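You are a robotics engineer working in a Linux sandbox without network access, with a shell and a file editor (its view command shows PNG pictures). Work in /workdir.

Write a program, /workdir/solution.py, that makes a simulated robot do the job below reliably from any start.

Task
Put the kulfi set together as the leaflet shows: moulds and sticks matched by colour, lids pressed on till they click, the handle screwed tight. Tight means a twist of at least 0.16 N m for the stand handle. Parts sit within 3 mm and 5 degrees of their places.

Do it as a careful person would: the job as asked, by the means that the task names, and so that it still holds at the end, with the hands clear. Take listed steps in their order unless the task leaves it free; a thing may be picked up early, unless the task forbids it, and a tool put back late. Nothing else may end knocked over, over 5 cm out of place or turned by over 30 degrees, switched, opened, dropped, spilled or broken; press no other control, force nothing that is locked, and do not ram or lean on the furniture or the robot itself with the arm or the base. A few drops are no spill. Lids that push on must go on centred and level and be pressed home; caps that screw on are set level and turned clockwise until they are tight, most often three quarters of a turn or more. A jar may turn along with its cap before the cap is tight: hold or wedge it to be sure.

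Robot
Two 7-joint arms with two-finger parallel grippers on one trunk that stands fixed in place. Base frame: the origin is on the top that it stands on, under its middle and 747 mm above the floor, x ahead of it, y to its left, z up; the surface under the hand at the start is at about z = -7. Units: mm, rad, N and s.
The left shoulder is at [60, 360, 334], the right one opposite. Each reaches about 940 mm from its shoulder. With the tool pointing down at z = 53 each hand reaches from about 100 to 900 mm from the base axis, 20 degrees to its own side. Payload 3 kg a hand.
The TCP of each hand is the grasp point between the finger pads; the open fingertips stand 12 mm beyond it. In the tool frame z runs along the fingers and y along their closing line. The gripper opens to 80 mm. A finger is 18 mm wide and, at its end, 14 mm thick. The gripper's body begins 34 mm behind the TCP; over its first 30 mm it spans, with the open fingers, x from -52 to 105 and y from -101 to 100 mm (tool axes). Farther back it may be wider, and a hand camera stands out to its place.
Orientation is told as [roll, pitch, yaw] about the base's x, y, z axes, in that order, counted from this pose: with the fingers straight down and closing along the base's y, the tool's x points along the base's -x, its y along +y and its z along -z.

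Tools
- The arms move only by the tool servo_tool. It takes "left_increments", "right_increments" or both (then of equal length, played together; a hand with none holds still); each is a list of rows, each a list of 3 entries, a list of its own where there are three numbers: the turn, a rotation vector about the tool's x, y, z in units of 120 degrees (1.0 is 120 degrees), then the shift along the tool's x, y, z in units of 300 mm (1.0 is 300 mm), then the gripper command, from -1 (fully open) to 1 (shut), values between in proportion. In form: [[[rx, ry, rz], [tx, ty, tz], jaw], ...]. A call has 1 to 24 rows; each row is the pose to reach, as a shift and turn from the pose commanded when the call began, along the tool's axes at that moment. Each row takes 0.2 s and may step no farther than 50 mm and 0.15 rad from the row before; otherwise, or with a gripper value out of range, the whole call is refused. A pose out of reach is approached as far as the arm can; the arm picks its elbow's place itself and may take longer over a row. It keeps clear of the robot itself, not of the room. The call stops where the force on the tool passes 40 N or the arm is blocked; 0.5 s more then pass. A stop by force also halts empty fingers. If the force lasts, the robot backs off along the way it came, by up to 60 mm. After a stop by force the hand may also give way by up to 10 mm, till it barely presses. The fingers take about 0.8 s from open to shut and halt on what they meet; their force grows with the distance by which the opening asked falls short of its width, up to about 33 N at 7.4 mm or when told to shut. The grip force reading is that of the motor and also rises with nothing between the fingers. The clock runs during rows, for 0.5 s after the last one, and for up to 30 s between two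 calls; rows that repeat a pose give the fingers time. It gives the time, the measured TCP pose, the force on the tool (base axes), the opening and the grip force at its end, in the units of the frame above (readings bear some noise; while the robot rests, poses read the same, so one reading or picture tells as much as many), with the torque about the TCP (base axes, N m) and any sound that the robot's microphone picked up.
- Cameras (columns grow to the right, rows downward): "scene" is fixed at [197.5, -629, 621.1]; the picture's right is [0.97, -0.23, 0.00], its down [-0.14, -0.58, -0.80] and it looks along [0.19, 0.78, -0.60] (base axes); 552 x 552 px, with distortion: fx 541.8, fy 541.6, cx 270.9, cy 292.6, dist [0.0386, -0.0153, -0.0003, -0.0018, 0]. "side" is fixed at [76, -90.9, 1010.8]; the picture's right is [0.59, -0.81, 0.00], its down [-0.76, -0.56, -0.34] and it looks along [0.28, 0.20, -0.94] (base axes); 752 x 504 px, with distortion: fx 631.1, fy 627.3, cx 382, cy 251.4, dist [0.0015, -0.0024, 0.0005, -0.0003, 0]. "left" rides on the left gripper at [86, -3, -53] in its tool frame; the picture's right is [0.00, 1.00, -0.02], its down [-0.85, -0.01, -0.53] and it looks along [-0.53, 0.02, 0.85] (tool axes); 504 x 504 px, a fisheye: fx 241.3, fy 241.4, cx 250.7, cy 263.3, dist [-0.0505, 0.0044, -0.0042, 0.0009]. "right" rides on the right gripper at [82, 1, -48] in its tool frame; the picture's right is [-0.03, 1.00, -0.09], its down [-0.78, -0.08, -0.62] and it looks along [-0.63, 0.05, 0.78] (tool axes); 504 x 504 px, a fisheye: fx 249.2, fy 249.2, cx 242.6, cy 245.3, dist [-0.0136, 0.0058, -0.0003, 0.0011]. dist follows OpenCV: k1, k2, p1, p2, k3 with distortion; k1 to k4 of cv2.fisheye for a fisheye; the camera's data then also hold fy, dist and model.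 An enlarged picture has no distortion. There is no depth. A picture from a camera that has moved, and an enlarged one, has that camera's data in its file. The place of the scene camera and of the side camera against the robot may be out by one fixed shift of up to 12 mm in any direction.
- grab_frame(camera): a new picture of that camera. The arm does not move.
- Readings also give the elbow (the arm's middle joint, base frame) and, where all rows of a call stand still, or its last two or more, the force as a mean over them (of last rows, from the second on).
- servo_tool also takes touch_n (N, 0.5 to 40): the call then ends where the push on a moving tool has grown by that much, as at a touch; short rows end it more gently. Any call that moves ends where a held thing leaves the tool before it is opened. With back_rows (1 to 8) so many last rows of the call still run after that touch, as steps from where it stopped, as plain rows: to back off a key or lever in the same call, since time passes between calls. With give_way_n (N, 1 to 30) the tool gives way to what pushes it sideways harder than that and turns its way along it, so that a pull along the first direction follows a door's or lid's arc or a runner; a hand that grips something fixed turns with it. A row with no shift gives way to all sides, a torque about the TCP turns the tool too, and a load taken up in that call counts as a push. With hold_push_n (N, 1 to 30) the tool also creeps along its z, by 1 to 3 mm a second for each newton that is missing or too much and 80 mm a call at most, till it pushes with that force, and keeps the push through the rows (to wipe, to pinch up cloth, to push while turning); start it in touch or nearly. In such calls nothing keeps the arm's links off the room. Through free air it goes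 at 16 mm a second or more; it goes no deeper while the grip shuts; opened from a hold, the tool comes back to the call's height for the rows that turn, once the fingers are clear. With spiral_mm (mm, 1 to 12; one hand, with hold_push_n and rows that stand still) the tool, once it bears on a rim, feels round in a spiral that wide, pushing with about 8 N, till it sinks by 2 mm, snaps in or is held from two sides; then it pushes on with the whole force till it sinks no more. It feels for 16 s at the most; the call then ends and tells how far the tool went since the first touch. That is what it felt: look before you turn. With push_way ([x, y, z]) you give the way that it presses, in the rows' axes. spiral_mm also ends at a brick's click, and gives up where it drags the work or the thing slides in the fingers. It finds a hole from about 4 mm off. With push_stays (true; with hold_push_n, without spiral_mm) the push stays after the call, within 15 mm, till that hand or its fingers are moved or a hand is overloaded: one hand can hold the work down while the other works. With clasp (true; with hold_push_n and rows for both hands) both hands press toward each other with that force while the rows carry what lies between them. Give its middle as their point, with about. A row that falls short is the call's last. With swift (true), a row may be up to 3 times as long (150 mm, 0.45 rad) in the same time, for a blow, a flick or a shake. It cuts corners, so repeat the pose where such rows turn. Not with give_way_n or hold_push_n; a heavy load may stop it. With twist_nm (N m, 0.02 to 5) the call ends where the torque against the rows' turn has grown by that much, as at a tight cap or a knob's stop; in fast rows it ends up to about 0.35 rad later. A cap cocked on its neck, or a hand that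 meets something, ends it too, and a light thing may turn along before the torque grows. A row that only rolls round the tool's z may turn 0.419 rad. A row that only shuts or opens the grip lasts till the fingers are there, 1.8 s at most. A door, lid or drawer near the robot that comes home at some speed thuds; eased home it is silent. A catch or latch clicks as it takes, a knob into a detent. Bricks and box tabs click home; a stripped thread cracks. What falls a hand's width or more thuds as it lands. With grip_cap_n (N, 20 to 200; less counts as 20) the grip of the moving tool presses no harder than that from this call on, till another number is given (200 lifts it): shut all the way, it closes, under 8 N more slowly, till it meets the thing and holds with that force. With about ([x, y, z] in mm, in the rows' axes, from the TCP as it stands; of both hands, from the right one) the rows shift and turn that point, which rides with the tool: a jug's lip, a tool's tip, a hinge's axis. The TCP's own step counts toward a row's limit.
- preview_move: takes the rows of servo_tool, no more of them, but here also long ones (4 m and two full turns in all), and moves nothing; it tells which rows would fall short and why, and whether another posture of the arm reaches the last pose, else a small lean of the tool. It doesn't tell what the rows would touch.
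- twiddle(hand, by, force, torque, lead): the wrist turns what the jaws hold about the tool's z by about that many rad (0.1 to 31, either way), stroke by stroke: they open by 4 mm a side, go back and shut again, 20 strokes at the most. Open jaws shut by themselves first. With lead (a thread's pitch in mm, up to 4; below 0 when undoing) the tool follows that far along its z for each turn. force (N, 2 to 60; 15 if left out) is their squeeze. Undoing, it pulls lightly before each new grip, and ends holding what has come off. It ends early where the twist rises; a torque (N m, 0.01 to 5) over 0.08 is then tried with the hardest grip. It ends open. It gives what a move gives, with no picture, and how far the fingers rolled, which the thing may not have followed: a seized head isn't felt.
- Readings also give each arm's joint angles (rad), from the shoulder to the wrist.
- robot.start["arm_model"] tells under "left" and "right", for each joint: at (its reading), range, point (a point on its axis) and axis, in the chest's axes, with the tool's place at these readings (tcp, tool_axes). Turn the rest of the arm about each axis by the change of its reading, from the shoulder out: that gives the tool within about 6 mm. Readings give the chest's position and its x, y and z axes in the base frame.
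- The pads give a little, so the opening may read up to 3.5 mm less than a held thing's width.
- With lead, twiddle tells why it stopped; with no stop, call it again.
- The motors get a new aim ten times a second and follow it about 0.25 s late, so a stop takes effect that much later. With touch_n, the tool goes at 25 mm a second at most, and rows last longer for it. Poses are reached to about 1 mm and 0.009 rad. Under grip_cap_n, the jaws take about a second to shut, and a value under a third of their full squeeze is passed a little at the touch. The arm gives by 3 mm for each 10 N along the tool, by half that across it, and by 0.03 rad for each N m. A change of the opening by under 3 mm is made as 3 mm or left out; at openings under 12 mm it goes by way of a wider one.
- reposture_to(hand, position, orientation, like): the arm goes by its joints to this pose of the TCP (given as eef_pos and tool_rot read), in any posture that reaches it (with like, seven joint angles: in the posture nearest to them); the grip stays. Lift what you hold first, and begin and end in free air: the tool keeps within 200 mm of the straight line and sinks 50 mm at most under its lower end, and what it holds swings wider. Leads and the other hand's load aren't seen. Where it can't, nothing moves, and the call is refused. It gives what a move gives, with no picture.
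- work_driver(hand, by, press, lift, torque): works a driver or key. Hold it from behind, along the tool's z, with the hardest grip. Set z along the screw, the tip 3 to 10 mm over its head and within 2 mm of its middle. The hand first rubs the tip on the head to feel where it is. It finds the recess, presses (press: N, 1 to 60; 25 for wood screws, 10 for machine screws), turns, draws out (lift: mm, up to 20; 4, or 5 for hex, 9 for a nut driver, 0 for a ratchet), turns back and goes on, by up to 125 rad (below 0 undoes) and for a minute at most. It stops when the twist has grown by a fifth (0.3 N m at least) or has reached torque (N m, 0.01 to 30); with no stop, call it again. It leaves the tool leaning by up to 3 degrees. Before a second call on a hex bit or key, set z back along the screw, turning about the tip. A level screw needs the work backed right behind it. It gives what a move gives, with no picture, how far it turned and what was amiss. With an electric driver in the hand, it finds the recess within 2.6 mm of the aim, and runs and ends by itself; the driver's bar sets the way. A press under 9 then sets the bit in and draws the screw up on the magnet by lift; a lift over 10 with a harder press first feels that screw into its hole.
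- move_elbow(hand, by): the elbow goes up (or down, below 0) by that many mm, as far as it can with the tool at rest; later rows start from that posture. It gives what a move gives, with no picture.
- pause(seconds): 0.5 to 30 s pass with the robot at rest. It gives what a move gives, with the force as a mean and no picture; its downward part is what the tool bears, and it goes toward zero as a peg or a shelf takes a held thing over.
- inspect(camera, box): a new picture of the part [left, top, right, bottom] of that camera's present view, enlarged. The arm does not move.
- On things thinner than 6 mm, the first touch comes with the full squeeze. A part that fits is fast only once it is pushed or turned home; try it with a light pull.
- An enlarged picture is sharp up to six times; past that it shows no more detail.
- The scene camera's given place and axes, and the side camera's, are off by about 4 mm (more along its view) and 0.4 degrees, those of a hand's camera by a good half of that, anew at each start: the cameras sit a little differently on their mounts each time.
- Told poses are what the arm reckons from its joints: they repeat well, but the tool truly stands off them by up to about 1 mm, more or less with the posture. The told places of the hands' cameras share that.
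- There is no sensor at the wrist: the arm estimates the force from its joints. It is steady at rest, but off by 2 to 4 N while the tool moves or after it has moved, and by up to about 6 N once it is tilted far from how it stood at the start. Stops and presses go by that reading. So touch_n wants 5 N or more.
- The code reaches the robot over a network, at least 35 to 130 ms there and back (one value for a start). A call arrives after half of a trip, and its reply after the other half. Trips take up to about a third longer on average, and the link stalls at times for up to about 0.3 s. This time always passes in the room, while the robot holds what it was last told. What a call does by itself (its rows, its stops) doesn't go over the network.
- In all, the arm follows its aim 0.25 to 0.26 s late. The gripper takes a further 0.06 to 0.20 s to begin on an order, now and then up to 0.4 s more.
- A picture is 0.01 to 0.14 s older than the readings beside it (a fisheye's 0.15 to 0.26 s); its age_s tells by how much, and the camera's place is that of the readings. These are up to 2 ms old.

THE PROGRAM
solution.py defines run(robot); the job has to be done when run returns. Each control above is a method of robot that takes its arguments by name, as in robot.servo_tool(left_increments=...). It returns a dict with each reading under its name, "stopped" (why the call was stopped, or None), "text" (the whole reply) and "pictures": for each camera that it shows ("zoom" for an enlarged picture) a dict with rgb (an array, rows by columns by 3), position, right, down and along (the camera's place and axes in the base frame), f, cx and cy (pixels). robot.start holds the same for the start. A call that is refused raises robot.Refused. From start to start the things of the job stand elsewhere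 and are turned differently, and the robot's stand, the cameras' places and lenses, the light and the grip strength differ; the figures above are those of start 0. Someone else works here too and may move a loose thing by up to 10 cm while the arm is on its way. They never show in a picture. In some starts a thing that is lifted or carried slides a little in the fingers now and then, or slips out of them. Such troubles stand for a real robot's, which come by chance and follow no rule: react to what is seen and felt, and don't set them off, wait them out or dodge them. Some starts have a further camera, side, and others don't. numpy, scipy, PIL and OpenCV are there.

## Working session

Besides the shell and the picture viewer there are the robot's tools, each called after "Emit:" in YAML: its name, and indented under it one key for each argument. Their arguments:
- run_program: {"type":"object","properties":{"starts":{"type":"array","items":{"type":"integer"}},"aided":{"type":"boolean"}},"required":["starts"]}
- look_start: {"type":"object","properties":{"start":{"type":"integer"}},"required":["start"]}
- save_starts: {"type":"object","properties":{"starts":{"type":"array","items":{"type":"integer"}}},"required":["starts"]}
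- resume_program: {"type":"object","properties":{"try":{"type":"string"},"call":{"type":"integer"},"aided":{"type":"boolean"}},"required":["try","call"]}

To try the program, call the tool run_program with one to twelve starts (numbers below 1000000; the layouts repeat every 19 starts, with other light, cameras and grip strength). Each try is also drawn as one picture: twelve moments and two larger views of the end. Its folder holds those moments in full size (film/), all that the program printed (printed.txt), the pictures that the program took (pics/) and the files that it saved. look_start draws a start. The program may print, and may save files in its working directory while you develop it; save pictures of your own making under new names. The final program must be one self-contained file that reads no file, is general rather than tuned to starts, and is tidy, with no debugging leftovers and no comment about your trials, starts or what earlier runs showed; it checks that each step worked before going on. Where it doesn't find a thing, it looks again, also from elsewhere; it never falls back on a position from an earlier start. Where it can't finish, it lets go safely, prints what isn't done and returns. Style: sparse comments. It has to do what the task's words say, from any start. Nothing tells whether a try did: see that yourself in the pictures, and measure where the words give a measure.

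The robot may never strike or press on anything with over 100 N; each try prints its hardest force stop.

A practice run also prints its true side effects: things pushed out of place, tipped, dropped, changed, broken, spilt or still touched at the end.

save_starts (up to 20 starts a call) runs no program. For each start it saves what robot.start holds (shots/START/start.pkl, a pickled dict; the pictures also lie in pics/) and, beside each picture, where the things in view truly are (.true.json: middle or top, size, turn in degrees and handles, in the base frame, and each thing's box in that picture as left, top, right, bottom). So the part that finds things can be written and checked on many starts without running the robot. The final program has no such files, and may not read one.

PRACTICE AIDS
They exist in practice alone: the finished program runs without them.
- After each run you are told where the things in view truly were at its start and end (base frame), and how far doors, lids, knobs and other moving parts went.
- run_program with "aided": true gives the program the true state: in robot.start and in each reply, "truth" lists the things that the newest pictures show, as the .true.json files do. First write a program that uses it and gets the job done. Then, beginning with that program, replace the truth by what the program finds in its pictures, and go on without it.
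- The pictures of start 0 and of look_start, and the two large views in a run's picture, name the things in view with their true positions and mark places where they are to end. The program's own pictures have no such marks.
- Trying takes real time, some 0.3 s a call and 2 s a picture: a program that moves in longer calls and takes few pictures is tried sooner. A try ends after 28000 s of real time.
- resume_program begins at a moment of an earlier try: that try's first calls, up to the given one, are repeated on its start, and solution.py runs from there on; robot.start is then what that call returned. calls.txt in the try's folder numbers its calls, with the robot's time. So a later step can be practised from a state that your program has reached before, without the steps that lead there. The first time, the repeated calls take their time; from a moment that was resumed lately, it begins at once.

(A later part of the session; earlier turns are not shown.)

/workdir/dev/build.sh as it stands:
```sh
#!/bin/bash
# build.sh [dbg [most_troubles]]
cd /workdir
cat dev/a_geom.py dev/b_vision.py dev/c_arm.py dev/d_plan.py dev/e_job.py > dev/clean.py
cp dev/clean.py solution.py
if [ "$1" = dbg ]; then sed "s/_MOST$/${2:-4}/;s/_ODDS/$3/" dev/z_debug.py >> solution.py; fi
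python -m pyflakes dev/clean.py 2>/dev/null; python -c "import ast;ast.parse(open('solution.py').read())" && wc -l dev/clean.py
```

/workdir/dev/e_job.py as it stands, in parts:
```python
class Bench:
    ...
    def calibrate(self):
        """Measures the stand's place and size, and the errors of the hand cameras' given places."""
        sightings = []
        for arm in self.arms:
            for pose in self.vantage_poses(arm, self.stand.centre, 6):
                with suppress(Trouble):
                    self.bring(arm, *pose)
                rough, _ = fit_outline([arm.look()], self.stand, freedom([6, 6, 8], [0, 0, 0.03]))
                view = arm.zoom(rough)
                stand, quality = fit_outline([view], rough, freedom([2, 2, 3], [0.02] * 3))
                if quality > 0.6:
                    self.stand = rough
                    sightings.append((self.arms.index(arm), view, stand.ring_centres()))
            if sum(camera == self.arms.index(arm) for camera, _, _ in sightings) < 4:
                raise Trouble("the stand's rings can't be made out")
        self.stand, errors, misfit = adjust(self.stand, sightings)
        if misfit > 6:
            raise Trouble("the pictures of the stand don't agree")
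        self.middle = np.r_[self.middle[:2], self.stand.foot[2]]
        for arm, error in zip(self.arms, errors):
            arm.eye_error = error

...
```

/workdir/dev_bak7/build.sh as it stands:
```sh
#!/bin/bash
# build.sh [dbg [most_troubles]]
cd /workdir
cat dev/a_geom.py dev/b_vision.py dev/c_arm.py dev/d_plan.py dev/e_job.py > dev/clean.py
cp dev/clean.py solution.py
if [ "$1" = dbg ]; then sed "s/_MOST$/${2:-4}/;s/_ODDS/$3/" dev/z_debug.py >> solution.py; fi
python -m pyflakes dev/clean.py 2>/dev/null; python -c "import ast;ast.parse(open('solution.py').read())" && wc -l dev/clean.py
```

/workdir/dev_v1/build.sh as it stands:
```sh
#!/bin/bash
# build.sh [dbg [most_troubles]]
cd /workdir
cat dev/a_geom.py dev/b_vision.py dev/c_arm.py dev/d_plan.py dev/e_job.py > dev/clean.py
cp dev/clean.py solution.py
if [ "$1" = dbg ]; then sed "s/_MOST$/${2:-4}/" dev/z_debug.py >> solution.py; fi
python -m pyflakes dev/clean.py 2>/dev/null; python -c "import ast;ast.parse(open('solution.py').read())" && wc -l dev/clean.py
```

```bash
cd /workdir && cat dev/b_vision.py
```

```text
# Hue, its tolerance and the least saturation, after white balance.
HUES = {"pink": (340, 22, 0.17), "yellow": (46, 12, 0.3), "green": (128, 36, 0.17), "blue": (218, 16, 0.4)}
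# Typical shifts and turns by which a camera's mount, and a told pose of the arm, are off.
MOUNT_ERROR = np.repeat([2.5, 0.006], 3)
POSE_ERROR = np.repeat([0.4, 0.0012], 3)


def sample(image, pixels):
    flat = pixels.reshape(-1, 2).astype(np.float32)
    grid = np.pad(flat, ((0, -len(flat) % 512), (0, 0))).reshape(-1, 512, 2)
    if not grid.size:
        return np.zeros(pixels.shape[:-1] + image.shape[2:], np.float32)
    values = cv2.remap(image, grid, None, cv2.INTER_LINEAR, borderMode=cv2.BORDER_REPLICATE)
    return values.reshape((-1,) + image.shape[2:])[:len(flat)].reshape(pixels.shape[:-1] + image.shape[2:])


class Camera:
    """A lens, pinhole or fisheye, at a place. The columns of `axes` are right, down and along."""

    def __init__(self, picture, position, axes):
        self.position, self.axes = position, axes
        self.focal = np.array([picture["f"], picture.get("fy", picture["f"])], float)
        self.middle = np.array([picture["cx"], picture["cy"]], float)
        self.fisheye = picture["dist"] if picture.get("model") == "fisheye" else None
        self.size = np.array(picture["rgb"].shape[1::-1])

    def bend(self, angle):
        if self.fisheye is None:
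            return np.tan(np.minimum(angle, 1.5))
        return angle * np.polyval(np.r_[self.fisheye[::-1], 1], angle ** 2)

    def project(self, points):
        local = (points - self.position) @ self.axes
        radius = np.maximum(np.hypot(local[..., 0], local[..., 1]), 1e-9)
        gain = self.bend(np.arctan2(radius, local[..., 2])) / radius
        return self.middle + self.focal * local[..., :2] * gain[..., None]

    def rays(self, pixels):
        flat = (pixels - self.middle) / self.focal
        angles = np.linspace(0, 1.5, 600)
        angle = np.interp(np.linalg.norm(flat, axis=-1), self.bend(angles), angles)[..., None]
        return np.concatenate([unit(flat) * np.sin(angle), np.cos(angle)], axis=-1) @ self.axes.T


class View(Camera):
    """A hand camera's picture. `grey` is the colour that white has in it."""

    def __init__(self, picture, position, axes, tool, opening, grey):
        super().__init__(picture, position, axes)
        self.tool, self.opening = tool, opening
        raw = picture["rgb"].astype(np.float32)
        self.rgb = cv2.GaussianBlur(raw * (grey.mean() / grey).astype(np.float32), (0, 0), 0.8)
        self.hsv = cv2.cvtColor(self.rgb, cv2.COLOR_RGB2HSV)
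        self.free = self.free_pixels(raw)

    def free_pixels(self, raw):
        """1 where the picture shows anything, 0 along its dark border."""
        _, patches = cv2.connectedComponents((cv2.blur(raw.max(2), (5, 5)) < 6).astype(np.uint8))
        corners = patches[[0, 0, -1, -1], [0, -1, 0, -1]]
        lit = (~np.isin(patches, corners[corners > 0])).astype(np.uint8)
        return cv2.erode(lit, np.ones((9, 9)), borderValue=0).astype(np.float32)

    def behind_hand(self, points):
        place, axes = self.tool
        eye = (self.position - place) @ axes
        way = (points - self.position) @ axes + 1e-9
        hidden = np.zeros(points.shape[:-1], bool)
        for low, high in hand_boxes(self.opening):
            a, b = (low - 1.2 - eye) / way, (high + 1.2 - eye) / way
            enter, leave = np.minimum(a, b).max(-1), np.maximum(a, b).min(-1)
            hidden |= (enter < leave) & (enter < 1) & (leave > 0)
        return hidden

    def mask_hand(self, held=()):
        """Takes the hand and what it holds out of `free`, for pictures of things that all lie beyond them."""
        pixels = np.stack(np.meshgrid(*[np.arange(1.5, n, 4) for n in self.size]), axis=-1)
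        hand = self.behind_hand(self.position + 300 * self.rays(pixels)).astype(np.uint8)
        for part in held:
            cv2.fillConvexPoly(hand, cv2.convexHull((self.project(part.hull()) / 4).astype(np.int32)), 1)
        hand = cv2.resize(cv2.dilate(hand, np.ones((3, 3))), self.free.shape[::-1])
        self.free = self.free * (1 - hand)

    def without(self, bodies, margin=1):
        view, free = copy.copy(self), self.free.copy()
        for body in bodies:
            cv2.fillConvexPoly(free, cv2.convexHull(np.rint(self.project(body.hull())).astype(np.int32)), 0)
        view.free = cv2.erode(free, np.ones((margin, margin)))
        return view

    def unsquashed(self, share):
        """The view in which a part looks round that the fingers press to this share of its width."""
        place, closing = self.tool[0], self.tool[1][:, 1]
        warp = np.eye(3) - (1 - share) * np.outer(closing, closing)
        view = copy.copy(self)
        view.position = place + np.linalg.solve(warp, self.position - place)
        view.axes, view.opening = warp @ self.axes, self.opening / share
        return view

    def mask(self, colour, least=0.0, slack=1.0):
        hue, saturation, value = cv2.split(self.hsv)
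        if colour == "white":
            return ((saturation < 0.16 + (slack - 1) / 2) & (value > 40)).astype(np.float32)
        middle, width, floor = HUES[colour]
        near = np.abs((hue - middle + 180) % 360 - 180) < width * slack
        return (near & (saturation > max(floor, least) / slack) & (saturation * value > 5)).astype(np.float32)

    def shows(self, points, own, blockers):
        shown = (sample(self.free, self.project(points)) > 0.99) & ~self.behind_hand(points)
        steps = np.r_[0.4, 0.8, 1.3, np.arange(2, 12), np.arange(12, 200, 2.5)]
        for body in own:
            shown &= self.passes(points, body, -0.12, steps) | body.contains(points, -0.8)
        for body in blockers:
            shown &= self.passes(points, body, 0.0, steps)
        return shown

    def passes(self, points, body, grow, steps):
        """Whether the line of sight to each point misses the body."""
        way = unit(self.position - points)
        clear = np.linalg.norm(np.cross(body.centre - points, way), axis=1) > np.hypot(body.radius, body.height / 2)
        rows = np.flatnonzero(~clear)
        steps = np.minimum(steps, np.linalg.norm(self.position - points[rows], axis=1)[:, None])
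        clear[rows] = ~body.contains(points[rows, None] + steps[..., None] * way[rows, None], grow).any(1)
        return clear

    def edges(self, thing, blockers, reach):
        """The strongest edges across the outline: its points and normals, their offsets in mm and weights."""
        points, tangents, colours = thing.outline(self.position)
        keep = self.shows(points, thing.solids(), blockers)
        points, tangents, colours = points[keep], tangents[keep], colours[keep]
        normals = unit(np.cross(tangents, points - self.position))
        pixel = self.pixel_size(thing.centre)
        step = pixel / 2
        offsets = np.arange(-reach - 3 * pixel, reach + 3 * pixel, step)
        lines = points[:, None] + normals[:, None] * offsets[:, None]
        strips = [self.project(lines + tangents[:, None] * pixel * k) for k in (0, -1.5, 1.5)]
        profile = np.mean([sample(self.rgb, strip) for strip in strips], axis=0)
        slope = np.linalg.norm(profile[:, 2:] - profile[:, :-2], axis=-1)
        before, here, after = slope[:, :-2], slope[:, 1:-1], slope[:, 2:]
        place = offsets[2:-2] + step * np.clip((after - before) / (2 * (2 * here - before - after) + 1e-6), -1, 1)
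        tinted = np.zeros(profile.shape[:2], np.float32)
        for colour in set(colours):
            near = cv2.dilate(self.mask(colour, slack=1.3), np.ones((5, 5)))
            tinted[colours == colour] = sample(near * self.free, strips[0][colours == colour])
        weight = np.maximum(here - 0.8, 0)
        weight = weight / (weight + 3) * ((here >= before) & (here > after)) * tinted[:, 2:-2]
        best = np.argsort(-weight, axis=1)[:, :6]
        return points, normals, np.take_along_axis(place, best, 1), np.take_along_axis(weight, best, 1)

    def pixel_size(self, point):
        across = unit(np.cross(point - self.position, self.axes[:, 1]))
        return 1 / np.linalg.norm(self.project(point + across) - self.project(point))


def freedom(shift, spin, axes=np.eye(3)):
    """Typical errors along and about three axes, as rows of (shift, turn)."""
    rows = np.zeros((6, 6))
    rows[:3, :3], rows[3:, 3:] = (axes * shift).T, (axes * spin).T
    return rows[np.r_[shift, spin] > 0]


def fit_outline(views, thing, moves, blockers=(), pivot=None):
    """Moves `thing` until its outline lies on the pictures' edges. Also gives the share that does."""
    pivot = thing.centre if pivot is None else pivot
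    fine = max(0.15 if len(views) == 1 else 0.3, 0.7 * min(view.pixel_size(thing.centre) for view in views))
    spread = np.linalg.norm(moves[:, :3], axis=1).max() + 50 * np.linalg.norm(moves[:, 3:], axis=1).max()
    random = np.random.default_rng(0)
    state = np.zeros(len(moves))

    def placed():
        twist = state @ moves
        return thing.moved(twist[:3], twist[3:], pivot)

    for reach in (min(2.5 * spread, 14) + 1, 3.0, 1.2):
        edges = [view.edges(placed(), blockers, reach) for view in views]
        points, normals, offsets, weights = map(np.vstack, zip(*edges))
        if len(points) < 25:
            return thing, 0.0
        slopes = np.c_[normals, np.cross(points - pivot, normals)] @ moves.T
        offsets = offsets + (slopes @ state)[:, None]
        if reach > 3:
            pool = state[None]
            for width, blur in ((1.2, spread / 4), (0.35, spread / 8), (0.12, spread / 16)):
                tries = pool[random.integers(len(pool), size=700)] + width * random.normal(size=(700, len(moves)))
                miss = (offsets - (tries @ slopes.T)[..., None]).astype(np.float32) / max(blur, 2 * fine)
                score = (weights / (1 + miss ** 2)).max(-1).mean(-1) - 0.002 * (tries ** 2).sum(1)
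                pool = tries[np.argsort(-score)[:20]]
            state = pool[0]
        for blur in np.array([3, 3, 2, 2, 1.5, 1.2, 1.2]) * fine:
            miss = offsets - (slopes @ state)[:, None]
            trust = weights * np.exp(-0.5 * (miss / blur) ** 2)
            rows, best = np.arange(len(points)), trust.argmax(1)
            weighted = slopes.T * trust[rows, best] / (3 * fine) ** 2
            state = np.linalg.solve(weighted @ slopes + np.eye(len(moves)), weighted @ offsets[rows, best])
    miss = np.abs(offsets - (slopes @ state)[:, None])
    return placed(), float(((miss < 2 * fine) & (weights > 0.25)).any(1).mean())


def fit_held(view, part, squash, slack):
    """Fits a part that is between the fingers, which may press it to a share of its width."""
    place, axes = view.tool
    moves = freedom(slack * np.array([1, 0.3, 1.5]), slack * np.array([0.012, 0.025, 0.012]), axes)
    return fit_outline([view.unsquashed(squash)], part, moves, pivot=place + PAD_MIDDLE * axes[:, 2])


def between_pads(view, part, squash):
    """Whether the part lies against both pads without reaching into them."""
    place, axes = view.tool
    return all(part.contains(place + box_points(low - grow, high + grow, 2) @ axes.T, 0).any() == (grow > 0)
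               for low, high in hand_boxes((view.opening + PAD_GIVE) / squash)[:2] for grow in (2, -2.5))


def search_held(view, part, squash):
    """Finds a held part that may have slid out along its axis and swung round between the fingers."""
    place, axes = view.tool
    guesses = [part.moved(-slide * part.axis, 0 * UP, place).moved(0, angle * axes[:, 1], place)
               for angle in np.arange(-0.8, 0.9, 0.16) for slide in np.arange(0, part.height / 3, 8)]
    for count, slack in ((6, 3.5), (3, 3.5), (1, 1.5)):
        fits = sorted((fit_held(view, guess, squash, slack) for guess in guesses), key=lambda fit: -fit[1])
        guesses = [found for found, _ in fits if between_pads(view, found, squash)][:count] or [part]
    return guesses[0]


def ground_grid(bounds, step, height):
    xs, ys = (np.arange(low, high, step) for low, high in bounds)
    return np.stack(np.meshgrid(xs, ys, [height], indexing="ij"), axis=-1)[:, :, 0]


def search_stand(view, bounds, known=None):
    """The likeliest place in one picture of the six coloured rings, or of the lids that cover them."""
    step, pad = 2.5, 32
    table, scale = (known.foot[2], known.scale) if known else (-5.0, 1.04)
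    grid = ground_grid(bounds, step, table + scale * PLATE_HEIGHT)
    pixels = view.project(grid)
    radius = step * np.hypot(*np.mgrid[-14:15, -14:15]) / scale
    band, around = (radius > RING_INNER - 1) & (radius < RING_OUTER + 1), (radius > 29) & (radius < 33)
    bare = around if known and known.fitted else around | (radius < 13)

    def vote(image, inside, outside):
        return np.pad(cv2.filter2D(image, -1, (inside / inside.sum() - outside / outside.sum()).astype(np.float32)), pad)

    votes = {colour: vote(sample(view.mask(colour) * view.free, pixels), band, bare) for colour in RING_COLOURS}
    votes[None] = np.max(list(votes.values()), axis=0)
    colours = [None] * 6
    if known:
        colours = ["white" if ("lid", ring) in known.fitted else colour for ring, colour in enumerate(known.colours)]
        tops = view.project(grid + scale * (SEAT_HEIGHT["lid"] + 11 - PLATE_HEIGHT) * UP)
        votes["white"] = vote(np.log(sample(view.rgb, tops).min(2) + 10), radius < 22, around).clip(0, 1)
    yaws = known.yaw + np.radians(np.arange(-88, 89, 4)) if known else np.radians(np.arange(0, 60, 3))
    rows, columns = grid.shape[:2]
    best = (-np.inf,)
    for size in (scale,) if known else scale * np.arange(0.88, 1.13, 0.04):
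        for yaw in yaws:
            cells = pad + np.rint(size * RING_PITCH / step * heading(yaw + np.arange(6) * np.pi / 3)).astype(int)
            total = sum(votes[c][i:i + rows, j:j + columns] for c, (i, j, _) in zip(colours, cells))
            if total.max() > best[0]:
                best = total.max(), np.unravel_index(total.argmax(), total.shape), cells, yaw, size
    _, (row, column), cells, yaw, size = best
    if not known:
        colours = [max(RING_COLOURS, key=lambda c: votes[c][row + i, column + j]) for i, j, _ in cells]
    stand = Stand(grid[row, column] - size * PLATE_HEIGHT * UP, yaw, size, colours)
    if known:
        stand.fitted = known.fitted
    return stand


def colour_match(views, stand):
    """How much of each ring shows in its colour. Under their lids, the rings differ in nothing else."""
    rings = [circle(centre, UP, stand.scale * (RING_INNER + RING_OUTER) / 2, 24)[0] for centre in stand.ring_centres()]
    return sum(sample(view.mask(colour) * view.free, view.project(ring)).mean()
               for view in views for ring, colour in zip(rings, stand.colours))


class PartSearch:
    """Scores poses of one sort of part against several pictures. `model` stands on the table.

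    Whatever already shows in the `background` pictures is no part.
    """

    HEAD_FROM = {"stick": 75.32, "handle": 68}
    LEAST_SATURATION = {"yellow": 0.58, "pink": 0.27, "green": 0.28}

    def __init__(self, model, views, blockers, background=None):
        self.model, self.views, self.blockers = model, views, blockers
        self.earlier = background and PartSearch(model, background, [])
        head = model.levels >= model.scale * self.HEAD_FROM.get(model.kind, 0)
        self.radii, self.levels = model.radii[head], model.levels[head]
        self.middle = (self.levels[0] + self.levels[-1]) / 2
        self.maps = [self.prepare(view) for view in views]

    def prepare(self, view):
        """Maps of the part's colour, of its contrast, of the pixels that count and of where its head could be."""
        pixel = view.pixel_size(view.position + view.axes[:, 2] * (view.position - self.model.foot)[2])
        fill = contrast = view.mask(self.model.colour, self.LEAST_SATURATION.get(self.model.colour, 0))
        if self.model.colour == "white":
            contrast = np.log(view.rgb.min(2) + 10) / 0.3
            around = cv2.morphologyEx(contrast, cv2.MORPH_OPEN, np.ones((int(70 / pixel) | 1,) * 2))
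            fill = cv2.morphologyEx(fill * (contrast > around + 0.5), cv2.MORPH_CLOSE, np.ones((int(7 / pixel) | 1,) * 2))
        free = view.without(body for body in self.blockers if body.colour == self.model.colour).free
        width = max(int(self.radii.max() / pixel), 1)
        return fill, contrast, free, cv2.blur(fill * free, (width, width))

    def unblocked(self, view, heads):
        clear = sample(view.free, view.project(heads)) > 0.5
        for body in self.blockers:
            clear &= view.passes(heads, body, 0.0, np.arange(5, 200, 8.0))
        return clear

    def coloured(self, heads):
        """Those places at which most of the pictures show the part's colour."""
        hits = np.array([sample(maps[3], view.project(heads)) > 0.6 for view, maps in zip(self.views, self.maps)])
        heads, hits = heads[hits.sum(0) >= 2], hits[:, hits.sum(0) >= 2]
        misses = ~hits & np.array([self.unblocked(view, heads) for view in self.views])
        return heads[hits.sum(0) >= misses.sum(0) - 1]

    def score(self, heads, axes):
        angles = np.linspace(0, 2 * np.pi, 14, endpoint=False)[:, None]
        first = 0.35 if self.model.kind == "stick" else 0.1
        spine = np.linspace(first, 0.95, 10)[:, None] * self.model.height - self.middle
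        scores = []
        for view, (fill, contrast, free, _) in zip(self.views, self.maps):
            way = unit(heads - view.position)
            side = unit(np.cross(way, axes + 1e-4))
            out = np.cos(angles) * side[:, None] + np.sin(angles) * np.cross(way, side)[:, None]
            along = (out * axes[:, None]).sum(-1, keepdims=True)
            flat = out - along * axes[:, None]
            extreme = (along * self.levels + np.linalg.norm(flat, axis=-1, keepdims=True) * self.radii).argmax(-1)
            rim = (heads[:, None] + (self.levels[extreme] - self.middle)[..., None] * axes[:, None]
                   + self.radii[extreme][..., None] * unit(flat))
            inner = view.project(rim - 1.5 * out + 2.5 * unit(heads[:, None] - rim))
            outer = view.project(rim + 3.5 * out)
            core = view.project(heads[:, None] + spine * axes[:, None])
            if self.model.kind == "lid":
                core = view.project(0.6 * rim + 0.4 * heads[:, None])
            edge = sample(fill, inner) * np.clip(sample(contrast, inner) - sample(contrast, outer), 0, 1)
            free_edge, free_core = sample(free, outer), sample(view.free, core)
            value = (0.6 * (edge * free_edge).sum(1) / (free_edge.sum(1) + 1e-3)
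                     + 0.4 * (sample(fill, core) * free_core).sum(1) / (free_core.sum(1) + 1e-3))
            scores.append(np.where((free_edge.mean(1) > 0.7) & self.unblocked(view, heads), value, -1))
        scores = -np.sort(-np.array(scores), axis=0)[:3]
        weights = (scores >= 0) * np.array([1, 1, 0.5])[:len(scores), None]
        score = (scores * weights).sum(0) / np.maximum(weights.sum(0), 1.7)
        return score - np.maximum(self.earlier.score(heads, axes) - 0.3, 0) if self.earlier else score

    def standing(self, bounds):
        """Best places, as (score, body), for the part upright on a tray."""
        heads = self.coloured(ground_grid(bounds, 4, self.model.foot[2] + TRAY_FLOOR + self.middle).reshape(-1, 3))
        scores, found = self.score(heads, np.tile(UP, (len(heads), 1))), []
        nudges = ground_grid([(-3, 4)] * 2, 1, 0).reshape(-1, 3)
        while scores.max(initial=0) > 0.35 and len(found) < 12:
            near = heads[scores.argmax()] + nudges
            values = self.score(near, np.tile(UP, (len(near), 1)))
            best = near[values >= values.max() - 0.02].mean(0)
            found.append((values.max(), self.model.at(best - self.middle * UP)))
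            scores[np.linalg.norm(heads - best, axis=1) < max(self.radii.max(), 14)] = 0
        return found

    def tumbled(self, bounds, hints=()):
        """Best poses, as (score, body), for the part lying any way on the table or on other things."""
        table, random = self.model.foot[2], np.random.default_rng(0)
        heads = self.coloured(np.vstack([ground_grid(bounds, 5, table + z).reshape(-1, 3) for z in range(8, 140, 5)]))
        raised = np.linalg.norm((heads - self.model.foot)[:, :2], axis=1) < 135
        heads = heads[(raised | (heads[:, 2] < table + 65))
                      & ~np.any([body.contains(heads, 0) for body in self.blockers], axis=0)]
        if not len(heads):
            return []

        def rate(poses):
            places, axes = poses[:, :3], unit(poses[:, 3:])
            lowest = (places[:, 2:] + (self.model.levels - self.middle) * axes[:, 2:]
                      - self.model.radii * np.hypot(axes[:, :1], axes[:, 1:2])).min(1)
            return self.score(places, axes) - np.interp(lowest - table, [-30, -1, 5, 15], [1, 0, 0, 0.05])

        poses = np.c_[heads[random.integers(len(heads), size=8000)], 30 * unit(random.normal(size=(8000, 3)))]
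        scores = rate(poses)
        seeds = [np.r_[part.foot + self.middle * part.axis, 30 * part.axis] for _, part in hints]
        for _ in range(30):
            seeds.append(poses[scores.argmax()])
            scores[np.linalg.norm(poses - seeds[-1], axis=1) < 20] = -1
        seeds = np.array(seeds)
        for width in (5, 4, 3, 2, 1.5, 1):
            poses = seeds[:, None] + width * random.normal(size=(len(seeds), 60, 6)) * (np.arange(60) > 0)[:, None]
            scores = rate(poses.reshape(-1, 6)).reshape(len(seeds), -1)
            seeds = poses[np.arange(len(seeds)), scores.argmax(1)]
        found = []
        for row in np.argsort(-scores.max(1)):
            axis = unit(seeds[row, 3:])
            part = self.model.at(seeds[row, :3] - self.middle * axis, axis)
            rivals = [other for _, other in found if np.linalg.norm(part.centre - other.centre) < 25]
            if len(rivals) < 4 and not any(map(part.resembles, rivals)):
                found.append((scores[row].max(), part))
        return found[:8]

    def refined(self, options):
        """The options with their outlines fitted, scored also by that fit."""
        fits = [fit_outline(self.views, part, freedom([2.5] * 3, [0.07] * 3), self.blockers) for _, part in options]
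        return [((score + quality) / 2, part) for (score, _), (part, quality) in zip(options, fits)]


def find_parts(views, wanted, stand, bounds, mistakes, background):
    """The loose parts, the clearest first, so that the rest is searched for behind them.

    Gives those that stand on a tray and those that seem to have fallen.
    """
    missing, standing, fallen = Counter(wanted), [], []
    for plain, least in ((True, 0.85), (False, 0.6)):
        for kind, colour in +missing:
            model = Body(kind, colour, stand.scale, stand.foot)
            search = PartSearch(model, views, stand.solids() + standing + fallen, background)
            upright = [(score, part) for score, part in search.standing(bounds)
                       if np.linalg.norm(part.foot - stand.foot) > stand.radius]
            options = [(score, part, standing) for score, part in (upright if plain else search.refined(upright))]
            if not plain:
                seats = [(0.7, model.at(stand.point(ring, SEAT_HEIGHT[kind] + lift)))
                         for ring in stand.ready(kind) for lift in (0, 8)]
                options += [(score - 0.1, part, fallen)
                            for score, part in search.refined(search.tumbled(bounds, upright) + seats)]
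            options = [(score - 0.15 * sum(map(part.resembles, mistakes)), part, group) for score, part, group in options]
            for score, part, group in sorted(options, key=lambda option: -option[0]):
                if score >= least and missing[kind, colour] and not any(map(part.overlaps, standing + fallen)):
                    group.append(part)
                    missing[kind, colour] -= 1
    return standing, fallen


def adjust(stand, sightings):
    """Fits the stand and both cameras' errors to sightings (camera, view, ring centres as seen).

    Also gives the worst misfit, as a multiple of what is typical.
    """

    def model(state):
        return Stand(stand.foot + state[:3], stand.yaw + state[3] / 100, stand.scale + state[4] / 100, stand.colours)

    def misses(state):
        centres, rows = model(state).ring_centres(), [state[:5] / 30, state[5:]]
        errors = state[5:].reshape(-1, 6)
        for (camera, view, seen), wobble in zip(sightings, errors[2:]):
            error = errors[camera] * MOUNT_ERROR + wobble * POSE_ERROR
            rays = unit(((centres - view.position) @ view.axes - error[:3]) @ turn(error[3:]))
            rows.append((rays - unit((seen - view.position) @ view.axes)).ravel() / 0.0006)
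        return np.concatenate(rows)

    fit = least_squares(misses, np.zeros(17 + 6 * len(sightings)), loss="soft_l1", f_scale=2)
    return model(fit.x), fit.x[5:17].reshape(2, 6) * MOUNT_ERROR, np.abs(fit.fun).max()


def roughness(views, grid, radius):
    """For each point of a 2 mm grid on the table, the strongest edge near it in the view that shows the fewest."""
    disc = cv2.getStructuringElement(cv2.MORPH_ELLIPSE, (int(radius) | 1,) * 2)
    least = np.full(grid.shape[:2], np.inf)
    for view in views:
        pixels = view.project(grid)
        ground = cv2.GaussianBlur(np.log(sample(view.rgb, pixels) + 25), (0, 0), 1)
        edge = np.hypot(*np.gradient(ground, axis=(0, 1))).max(2)
        edge[(sample(view.free, pixels) < 1) | (unit(view.position - grid)[..., 2] < 0.7)] = 1
        least = np.minimum(least, cv2.dilate(edge, disc))
    return least


def find_ledges(views, bodies, bounds, table):
    """A map, in 1 mm cells, of the edges that show on the table between the bodies."""
    rough = roughness([view.without(bodies, 7) for view in views], ground_grid(bounds, 2, table + 9), 3)
    return ((rough > 0.06) & (rough < 1)).repeat(2, axis=0).repeat(2, axis=1)


def leaflet_foot(views, stand):
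    """The least x of the leaflet, whose foot is the first long straight edge behind the stand."""
    x, y, z = stand.foot
    grid = ground_grid(((x + stand.radius, x + 400), (y - 90, y + 90)), 2, z)
    rough = roughness(views, grid, 3) > 0.04
    columns = np.arange(rough.shape[1])
    for row in range(10, len(rough) - 10):
        for slope in np.arange(-0.2, 0.21, 0.02):
            if rough[row + np.rint(slope * (columns - columns.mean())).astype(int), columns].mean() > 0.9:
                return grid[row, 0, 0] - 150 * abs(slope)
    return 0.0
```

```bash
cd /workdir && sed -i 's/if misfit > 6:/if misfit > 4:/' dev/e_job.py && dev/build.sh dbg 16
```

```text
1934 dev/clean.py
```

Emit:
run_program:
  starts: [124,133,134,135,136,137,138,139]
  aided: true

```text
start 124: the program ran to its end; ended at 1504 s after 896 calls; force stops 0; side effects: none; picture: runs/021_start124/film.png
truly, at the start (base frame, mm): kulfi stand middle [319.0, 206.0, 42.0], turned -100.0 degrees; yellow kulfi mould middle [218.0, 425.0, 45.0], turned -51.0 degrees; yellow kulfi stick middle [461.0, 3.0, 63.0], turned -88.0 degrees; green kulfi mould middle [241.0, 594.0, 45.0], turned 37.0 degrees; green kulfi stick middle [464.0, -92.0, 63.0], turned -88.0 degrees; pink kulfi mould middle [310.0, 519.0, 45.0], turned 117.0 degrees; pink kulfi stick middle [459.0, 50.0, 63.0], turned -88.0 degrees; yellow kulfi mould middle [298.0, 449.0, 45.0], turned -11.0 degrees; yellow kulfi stick middle [466.0, -139.0, 63.0], turned -88.0 degrees; green kulfi mould middle [220.0, 529.0, 45.0], turned 75.0 degrees; green kulfi stick middle [467.0, -187.0, 63.0], turned -88.0 degrees; pink kulfi mould middle [327.0, 592.0, 45.0], turned -72.0 degrees; pink kulfi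 stick middle [462.0, -45.0, 63.0], turned -88.0 degrees; stand handle middle [411.0, 473.0, 50.0], turned -106.0 degrees; mould lid middle [329.0, -63.0, 9.0], turned 37.0 degrees; mould lid middle [239.0, 1.0, 9.0], turned 152.0 degrees
truly, at the end (base frame, mm): kulfi stand middle [319.0, 206.0, 42.0], turned -100.0 degrees; yellow kulfi mould middle [308.0, 138.0, 49.0], turned -118.0 degrees; yellow kulfi stick middle [332.0, 274.0, 84.0], turned -22.0 degrees; green kulfi mould middle [372.0, 162.0, 49.0], turned -97.0 degrees; green kulfi stick middle [372.0, 162.0, 85.0], turned 7.0 degrees; pink kulfi mould middle [384.0, 230.0, 49.0], turned 65.0 degrees; pink kulfi stick middle [256.0, 182.0, 84.0], turned -58.0 degrees; yellow kulfi mould middle [331.0, 274.0, 49.0], turned 50.0 degrees; yellow kulfi stick middle [308.0, 138.0, 84.0], turned -105.0 degrees; green kulfi mould middle [267.0, 250.0, 49.0], turned 22.0 degrees; green kulfi stick middle [267.0, 250.0, 84.0], turned 37.0 degrees; pink kulfi mould middle [256.0, 181.0, 49.0], turned 150.0 degrees; pink kulfi stick middle [383.0, 230.0, 84.0], turned -86.0 degrees; stand handle middle [319.0, 206.0, 127.0], turned -100.0 degrees; mould lid middle [331.0, 274.0, 95.0], turned 38.0 degrees; mould lid middle [267.0, 250.0, 95.0], turned -163.0 degrees
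The kulfi set is assembled.
calls 896 time 1503.5

start 133: the program ran to its end; ended at 1478 s after 872 calls; force stops 0; side effects: none; picture: runs/021_start133/film.png
truly, at the start (base frame, mm): kulfi stand middle [300.0, 173.0, 35.0], turned -106.0 degrees; yellow kulfi mould middle [272.0, 309.0, 38.0], turned -29.0 degrees; yellow kulfi stick middle [455.0, -49.0, 53.0], turned -94.0 degrees; green kulfi mould middle [385.0, 516.0, 38.0], turned 75.0 degrees; green kulfi stick middle [451.0, -135.0, 53.0], turned -94.0 degrees; pink kulfi mould middle [253.0, 530.0, 38.0], turned -145.0 degrees; pink kulfi stick middle [459.0, -8.0, 53.0], turned -94.0 degrees; yellow kulfi mould middle [263.0, 432.0, 38.0], turned -12.0 degrees; yellow kulfi stick middle [448.0, -176.0, 53.0], turned -94.0 degrees; green kulfi mould middle [361.0, 348.0, 38.0], turned -81.0 degrees; green kulfi stick middle [445.0, -219.0, 53.0], turned -94.0 degrees; pink kulfi mould middle [412.0, 418.0, 38.0], turned 82.0 degrees; pink kulfi stick middle [454.0, -91.0, 53.0], turned -94.0 degrees; stand handle middle [465.0, 389.0, 43.0], turned 29.0 degrees; mould lid middle [347.0, -88.0, 5.0], turned -54.0 degrees; mould lid middle [260.0, -33.0, 5.0], turned -8.0 degrees
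truly, at the end (base frame, mm): kulfi stand middle [299.0, 174.0, 35.0], turned -108.0 degrees; yellow kulfi mould middle [280.0, 115.0, 41.0], turned -119.0 degrees; yellow kulfi stick middle [319.0, 233.0, 73.0], turned -101.0 degrees; green kulfi mould middle [341.0, 128.0, 41.0], turned -37.0 degrees; green kulfi stick middle [341.0, 128.0, 73.0], turned -48.0 degrees; pink kulfi mould middle [239.0, 160.0, 41.0], turned 73.0 degrees; pink kulfi stick middle [239.0, 161.0, 73.0], turned 30.0 degrees; yellow kulfi mould middle [319.0, 233.0, 41.0], turned -20.0 degrees; yellow kulfi stick middle [280.0, 116.0, 73.0], turned 110.0 degrees; green kulfi mould middle [258.0, 219.0, 41.0], turned 130.0 degrees; green kulfi stick middle [259.0, 219.0, 73.0], turned -31.0 degrees; pink kulfi mould middle [359.0, 187.0, 41.0], turned 45.0 degrees; pink kulfi stick middle [360.0, 187.0, 73.0], turned -60.0 degrees; stand handle middle [299.0, 174.0, 111.0], turned -155.0 degrees; mould lid middle [319.0, 233.0, 82.0], turned 14.0 degrees; mould lid middle [341.0, 128.0, 82.0], turned -84.0 degrees
The kulfi set is assembled.
calls 872 time 1478.4

start 134: the program ran to its end; ended at 1934 s after 1089 calls; force stops 0; side effects: none; picture: runs/021_start134/film.png
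truly, at the start (base frame, mm): kulfi stand middle [282.0, 198.0, 41.0], turned 96.0 degrees; yellow kulfi mould middle [253.0, 457.0, 45.0], turned -45.0 degrees; yellow kulfi stick middle [462.0, -22.0, 62.0], turned -89.0 degrees; green kulfi mould middle [343.0, 555.0, 45.0], turned 39.0 degrees; green kulfi stick middle [461.0, -114.0, 62.0], turned -89.0 degrees; pink kulfi mould middle [375.0, 441.0, 45.0], turned 137.0 degrees; pink kulfi stick middle [459.0, 24.0, 62.0], turned -89.0 degrees; yellow kulfi mould middle [341.0, 364.0, 45.0], turned -132.0 degrees; yellow kulfi stick middle [464.0, -159.0, 62.0], turned -89.0 degrees; green kulfi mould middle [283.0, 379.0, 45.0], turned 61.0 degrees; green kulfi stick middle [466.0, -208.0, 62.0], turned -89.0 degrees; pink kulfi mould middle [284.0, 546.0, 45.0], turned 127.0 degrees; pink kulfi stick middle [461.0, -69.0, 62.0], turned -89.0 degrees; stand handle middle [465.0, 431.0, 50.0], turned -21.0 degrees; mould lid middle [383.0, -102.0, 9.0], turned -92.0 degrees; mould lid middle [268.0, -6.0, 9.0], turned 84.0 degrees
truly, at the end (base frame, mm): kulfi stand middle [282.0, 198.0, 41.0], turned 95.0 degrees; yellow kulfi mould middle [276.0, 265.0, 49.0], turned -127.0 degrees; yellow kulfi stick middle [462.0, -22.0, 62.0], turned -89.0 degrees; green kulfi mould middle [343.0, 170.0, 49.0], turned -60.0 degrees; green kulfi stick middle [461.0, -114.0, 62.0], turned -89.0 degrees; pink kulfi mould middle [337.0, 237.0, 49.0], turned 115.0 degrees; pink kulfi stick middle [459.0, 24.0, 62.0], turned -89.0 degrees; yellow kulfi mould middle [288.0, 130.0, 49.0], turned 93.0 degrees; yellow kulfi stick middle [464.0, -159.0, 62.0], turned -89.0 degrees; green kulfi mould middle [221.0, 226.0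, 49.0], turned 24.0 degrees; green kulfi stick middle [466.0, -208.0, 62.0], turned -89.0 degrees; pink kulfi mould middle [228.0, 158.0, 49.0], turned 7.0 degrees; pink kulfi stick middle [462.0, -69.0, 62.0], turned -89.0 degrees; stand handle middle [282.0, 198.0, 125.0], turned 151.0 degrees; mould lid middle [276.0, 265.0, 94.0], turned 15.0 degrees; mould lid middle [337.0, 237.0, 94.0], turned 93.0 degrees
Not done: white lid, pink stick, yellow stick, green stick, pink stick, yellow stick, green stick.
calls 1089 time 1933.5

start 135: the program ran to its end; ended at 1797 s after 1036 calls; force stops 0; side effects: none; picture: runs/021_start135/film.png
truly, at the start (base frame, mm): kulfi stand middle [389.0, 212.0, 46.0], turned -69.0 degrees; yellow kulfi mould middle [406.0, 463.0, 48.0], turned -60.0 degrees; yellow kulfi stick middle [446.0, -23.0, 66.0], turned -89.0 degrees; green kulfi mould middle [310.0, 484.0, 48.0], turned -74.0 degrees; green kulfi stick middle [448.0, -117.0, 66.0], turned -89.0 degrees; pink kulfi mould middle [277.0, 568.0, 48.0], turned -70.0 degrees; pink kulfi stick middle [445.0, 24.0, 66.0], turned -89.0 degrees; yellow kulfi mould middle [315.0, 391.0, 48.0], turned -79.0 degrees; yellow kulfi stick middle [449.0, -165.0, 66.0], turned -89.0 degrees; green kulfi mould middle [378.0, 579.0, 48.0], turned -92.0 degrees; green kulfi stick middle [450.0, -212.0, 66.0], turned -89.0 degrees; pink kulfi mould middle [380.0, 376.0, 48.0], turned -131.0 degrees; pink kulfi stick middle [447.0, -70.0, 66.0], turned -89.0 degrees; stand handle middle [485.0, 441.0, 54.0], turned -81.0 degrees; mould lid middle [326.0, -91.0, 13.0], turned -115.0 degrees; mould lid middle [235.0, -7.0, 13.0], turned 151.0 degrees
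truly, at the end (base frame, mm): kulfi stand middle [389.0, 212.0, 46.0], turned -70.0 degrees; yellow kulfi mould middle [413.0, 148.0, 53.0], turned -99.0 degrees; yellow kulfi stick middle [413.0, 147.0, 88.0], turned -82.0 degrees; green kulfi mould middle [321.0, 224.0, 53.0], turned 135.0 degrees; green kulfi stick middle [456.0, 201.0, 88.0], turned -113.0 degrees; pink kulfi mould middle [433.0, 264.0, 53.0], turned 9.0 degrees; pink kulfi stick middle [433.0, 264.0, 88.0], turned -37.0 degrees; yellow kulfi mould middle [365.0, 276.0, 53.0], turned -28.0 degrees; yellow kulfi stick middle [365.0, 277.0, 88.0], turned -67.0 degrees; green kulfi mould middle [456.0, 201.0, 53.0], turned -103.0 degrees; green kulfi stick middle [321.0, 225.0, 88.0], turned 98.0 degrees; pink kulfi mould middle [346.0, 159.0, 53.0], turned -138.0 degrees; pink kulfi stick middle [346.0, 158.0, 88.0], turned -142.0 degrees; stand handle middle [389.0, 212.0, 130.0], turned 61.0 degrees; mould lid middle [456.0, 201.0, 99.0], turned -130.0 degrees; mould lid middle [321.0, 224.0, 99.0], turned -75.0 degrees
The kulfi set is assembled.
calls 1036 time 1796.9

start 136: the program ran to its end; ended at 1474 s after 868 calls; force stops 0; side effects: none; picture: runs/021_start136/film.png
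truly, at the start (base frame, mm): kulfi stand middle [322.0, 139.0, 33.0], turned -73.0 degrees; yellow kulfi mould middle [290.0, 348.0, 36.0], turned -11.0 degrees; yellow kulfi stick middle [444.0, -69.0, 51.0], turned -90.0 degrees; green kulfi mould middle [367.0, 334.0, 36.0], turned 129.0 degrees; green kulfi stick middle [442.0, -151.0, 51.0], turned -90.0 degrees; pink kulfi mould middle [401.0, 451.0, 36.0], turned -125.0 degrees; pink kulfi stick middle [443.0, -28.0, 51.0], turned -90.0 degrees; yellow kulfi mould middle [345.0, 528.0, 36.0], turned -57.0 degrees; yellow kulfi stick middle [443.0, -192.0, 51.0], turned -90.0 degrees; green kulfi mould middle [331.0, 396.0, 36.0], turned 33.0 degrees; green kulfi stick middle [444.0, -235.0, 51.0], turned -90.0 degrees; pink kulfi mould middle [408.0, 523.0, 36.0], turned 121.0 degrees; pink kulfi stick middle [443.0, -108.0, 51.0], turned -90.0 degrees; stand handle middle [478.0, 382.0, 41.0], turned 0.0 degrees; mould lid middle [346.0, -111.0, 4.0], turned -14.0 degrees; mould lid middle [274.0, -25.0, 4.0], turned -118.0 degrees
truly, at the end (base frame, mm): kulfi stand middle [323.0, 140.0, 33.0], turned -73.0 degrees; yellow kulfi mould middle [306.0, 198.0, 40.0], turned 177.0 degrees; yellow kulfi stick middle [340.0, 81.0, 70.0], turned -76.0 degrees; green kulfi mould middle [382.0, 126.0, 40.0], turned 84.0 degrees; green kulfi stick middle [382.0, 125.0, 70.0], turned -77.0 degrees; pink kulfi mould middle [365.0, 183.0, 40.0], turned -154.0 degrees; pink kulfi stick middle [282.0, 96.0, 70.0], turned -150.0 degrees; yellow kulfi mould middle [340.0, 81.0, 40.0], turned 160.0 degrees; yellow kulfi stick middle [306.0, 199.0, 70.0], turned -60.0 degrees; green kulfi mould middle [265.0, 153.0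, 40.0], turned -95.0 degrees; green kulfi stick middle [265.0, 153.0, 70.0], turned 30.0 degrees; pink kulfi mould middle [282.0, 97.0, 40.0], turned -81.0 degrees; pink kulfi stick middle [365.0, 183.0, 70.0], turned -60.0 degrees; stand handle middle [323.0, 140.0, 108.0], turned -110.0 degrees; mould lid middle [365.0, 183.0, 80.0], turned 40.0 degrees; mould lid middle [340.0, 81.0, 80.0], turned -103.0 degrees
The kulfi set is assembled.
calls 868 time 1474.4

start 137: the program ran to its end; ended at 1340 s after 818 calls; force stops 0; side effects: none; picture: runs/021_start137/film.png
truly, at the start (base frame, mm): kulfi stand middle [344.0, 177.0, 33.0], turned -78.0 degrees; yellow kulfi mould middle [350.0, 485.0, 36.0], turned -142.0 degrees; yellow kulfi stick middle [427.0, -8.0, 53.0], turned -85.0 degrees; green kulfi mould middle [299.0, 455.0, 36.0], turned 88.0 degrees; green kulfi stick middle [435.0, -94.0, 53.0], turned -85.0 degrees; pink kulfi mould middle [402.0, 546.0, 36.0], turned -86.0 degrees; pink kulfi stick middle [423.0, 34.0, 53.0], turned -85.0 degrees; yellow kulfi mould middle [352.0, 385.0, 36.0], turned -94.0 degrees; yellow kulfi stick middle [440.0, -137.0, 53.0], turned -85.0 degrees; green kulfi mould middle [295.0, 380.0, 36.0], turned 94.0 degrees; green kulfi stick middle [444.0, -180.0, 53.0], turned -85.0 degrees; pink kulfi mould middle [303.0, 543.0, 36.0], turned 140.0 degrees; pink kulfi stick middle [431.0, -51.0, 53.0], turned -85.0 degrees; stand handle middle [461.0, 432.0, 41.0], turned 49.0 degrees; mould lid middle [334.0, -58.0, 4.0], turned -169.0 degrees; mould lid middle [246.0, -3.0, 4.0], turned 179.0 degrees
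truly, at the end (base frame, mm): kulfi stand middle [345.0, 179.0, 33.0], turned -82.0 degrees; yellow kulfi mould middle [354.0, 117.0, 40.0], turned -178.0 degrees; yellow kulfi stick middle [337.0, 241.0, 72.0], turned -67.0 degrees; green kulfi mould middle [402.0, 155.0, 40.0], turned -39.0 degrees; green kulfi stick middle [403.0, 155.0, 72.0], turned -85.0 degrees; pink kulfi mould middle [295.0, 141.0, 40.0], turned 147.0 degrees; pink kulfi stick middle [395.0, 216.0, 72.0], turned -34.0 degrees; yellow kulfi mould middle [337.0, 241.0, 40.0], turned -82.0 degrees; yellow kulfi stick middle [354.0, 117.0, 72.0], turned -145.0 degrees; green kulfi mould middle [287.0, 202.0, 40.0], turned -39.0 degrees; green kulfi stick middle [287.0, 202.0, 72.0], turned 23.0 degrees; pink kulfi mould middle [394.0, 217.0, 40.0], turned 96.0 degrees; pink kulfi stick middle [295.0, 141.0, 72.0], turned 65.0 degrees; stand handle middle [345.0, 179.0, 111.0], turned 98.0 degrees; mould lid middle [394.0, 217.0, 82.0], turned -141.0 degrees; mould lid middle [337.0, 241.0, 82.0], turned -179.0 degrees
The kulfi set is assembled.
calls 818 time 1340.1

start 138: the program ran to its end; ended at 1770 s after 1067 calls; force stops 0; side effects: none; picture: runs/021_start138/film.png
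truly, at the start (base frame, mm): kulfi stand middle [344.0, 123.0, 41.0], turned -79.0 degrees; yellow kulfi mould middle [200.0, 494.0, 44.0], turned -131.0 degrees; yellow kulfi stick middle [437.0, -87.0, 59.0], turned -91.0 degrees; green kulfi mould middle [333.0, 401.0, 44.0], turned 39.0 degrees; green kulfi stick middle [439.0, -171.0, 59.0], turned -91.0 degrees; pink kulfi mould middle [236.0, 395.0, 44.0], turned -34.0 degrees; pink kulfi stick middle [438.0, -46.0, 59.0], turned -91.0 degrees; yellow kulfi mould middle [316.0, 308.0, 44.0], turned 80.0 degrees; yellow kulfi stick middle [436.0, -212.0, 59.0], turned -91.0 degrees; green kulfi mould middle [289.0, 471.0, 44.0], turned -45.0 degrees; green kulfi stick middle [436.0, -255.0, 59.0], turned -91.0 degrees; pink kulfi mould middle [226.0, 288.0, 44.0], turned 78.0 degrees; pink kulfi stick middle [438.0, -128.0, 59.0], turned -91.0 degrees; stand handle middle [394.0, 371.0, 49.0], turned -118.0 degrees; mould lid middle [361.0, -163.0, 12.0], turned 86.0 degrees; mould lid middle [263.0, -40.0, 12.0], turned -12.0 degrees
truly, at the end (base frame, mm): kulfi stand middle [343.0, 121.0, 41.0], turned -80.0 degrees; yellow kulfi mould middle [354.0, 62.0, 48.0], turned 175.0 degrees; yellow kulfi stick middle [354.0, 61.0, 79.0], turned -83.0 degrees; green kulfi mould middle [399.0, 101.0, 48.0], turned -37.0 degrees; green kulfi stick middle [399.0, 100.0, 79.0], turned -82.0 degrees; pink kulfi mould middle [390.0, 161.0, 48.0], turned -37.0 degrees; pink kulfi stick middle [295.0, 81.0, 79.0], turned -158.0 degrees; yellow kulfi mould middle [332.0, 181.0, 48.0], turned 156.0 degrees; yellow kulfi stick middle [332.0, 182.0, 79.0], turned 27.0 degrees; green kulfi mould middle [285.0, 143.0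, 48.0], turned -84.0 degrees; green kulfi stick middle [286.0, 143.0, 79.0], turned -13.0 degrees; pink kulfi mould middle [295.0, 82.0, 48.0], turned 38.0 degrees; pink kulfi stick middle [390.0, 161.0, 79.0], turned -74.0 degrees; stand handle middle [343.0, 121.0, 116.0], turned 105.0 degrees; mould lid middle [390.0, 161.0, 88.0], turned 143.0 degrees; mould lid middle [332.0, 181.0, 88.0], turned -4.0 degrees
The kulfi set is assembled.
calls 1067 time 1770.0

start 139: the program ran to its end; ended at 1880 s after 1069 calls; force stops 2, the hardest at 40 N; side effects: none; picture: runs/021_start139/film.png
truly, at the start (base frame, mm): kulfi stand middle [358.0, -22.0, 37.0], turned -97.0 degrees; yellow kulfi mould middle [274.0, -391.0, 40.0], turned 89.0 degrees; yellow kulfi stick middle [463.0, 355.0, 58.0], turned -86.0 degrees; green kulfi mould middle [342.0, -410.0, 40.0], turned 87.0 degrees; green kulfi stick middle [470.0, 262.0, 58.0], turned -86.0 degrees; pink kulfi mould middle [297.0, -217.0, 40.0], turned 127.0 degrees; pink kulfi stick middle [460.0, 402.0, 58.0], turned -86.0 degrees; yellow kulfi mould middle [362.0, -193.0, 40.0], turned -107.0 degrees; yellow kulfi stick middle [473.0, 215.0, 58.0], turned -86.0 degrees; green kulfi mould middle [258.0, -327.0, 40.0], turned -10.0 degrees; green kulfi stick middle [476.0, 168.0, 58.0], turned -86.0 degrees; pink kulfi mould middle [331.0, -278.0, 40.0], turned -117.0 degrees; pink kulfi stick middle [467.0, 309.0, 58.0], turned -86.0 degrees; stand handle middle [455.0, -342.0, 45.0], turned -118.0 degrees; mould lid middle [377.0, 276.0, 4.0], turned -3.0 degrees; mould lid middle [249.0, 353.0, 4.0], turned -169.0 degrees
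truly, at the end (base frame, mm): kulfi stand middle [358.0, -22.0, 37.0], turned -97.0 degrees; yellow kulfi mould middle [351.0, -89.0, 44.0], turned 110.0 degrees; yellow kulfi stick middle [368.0, 44.0, 79.0], turned -96.0 degrees; green kulfi mould middle [412.0, -63.0, 44.0], turned 101.0 degrees; green kulfi stick middle [303.0, 18.0, 79.0], turned -148.0 degrees; pink kulfi mould middle [296.0, -49.0, 44.0], turned 172.0 degrees; pink kulfi stick middle [422.0, 3.0, 79.0], turned -110.0 degrees; yellow kulfi mould middle [367.0, 45.0, 44.0], turned -85.0 degrees; yellow kulfi stick middle [351.0, -90.0, 79.0], turned -105.0 degrees; green kulfi mould middle [303.0, 18.0, 44.0], turned 37.0 degrees; green kulfi stick middle [413.0, -64.0, 79.0], turned -97.0 degrees; pink kulfi mould middle [422.0, 4.0, 44.0], turned 153.0 degrees; pink kulfi stick middle [296.0, -50.0, 79.0], turned -66.0 degrees; stand handle middle [358.0, -22.0, 121.0], turned 126.0 degrees; mould lid middle [412.0, -63.0, 90.0], turned -57.0 degrees; mould lid middle [303.0, 18.0, 90.0], turned 27.0 degrees
The kulfi set is assembled.
calls 1069 time 1880.1
```

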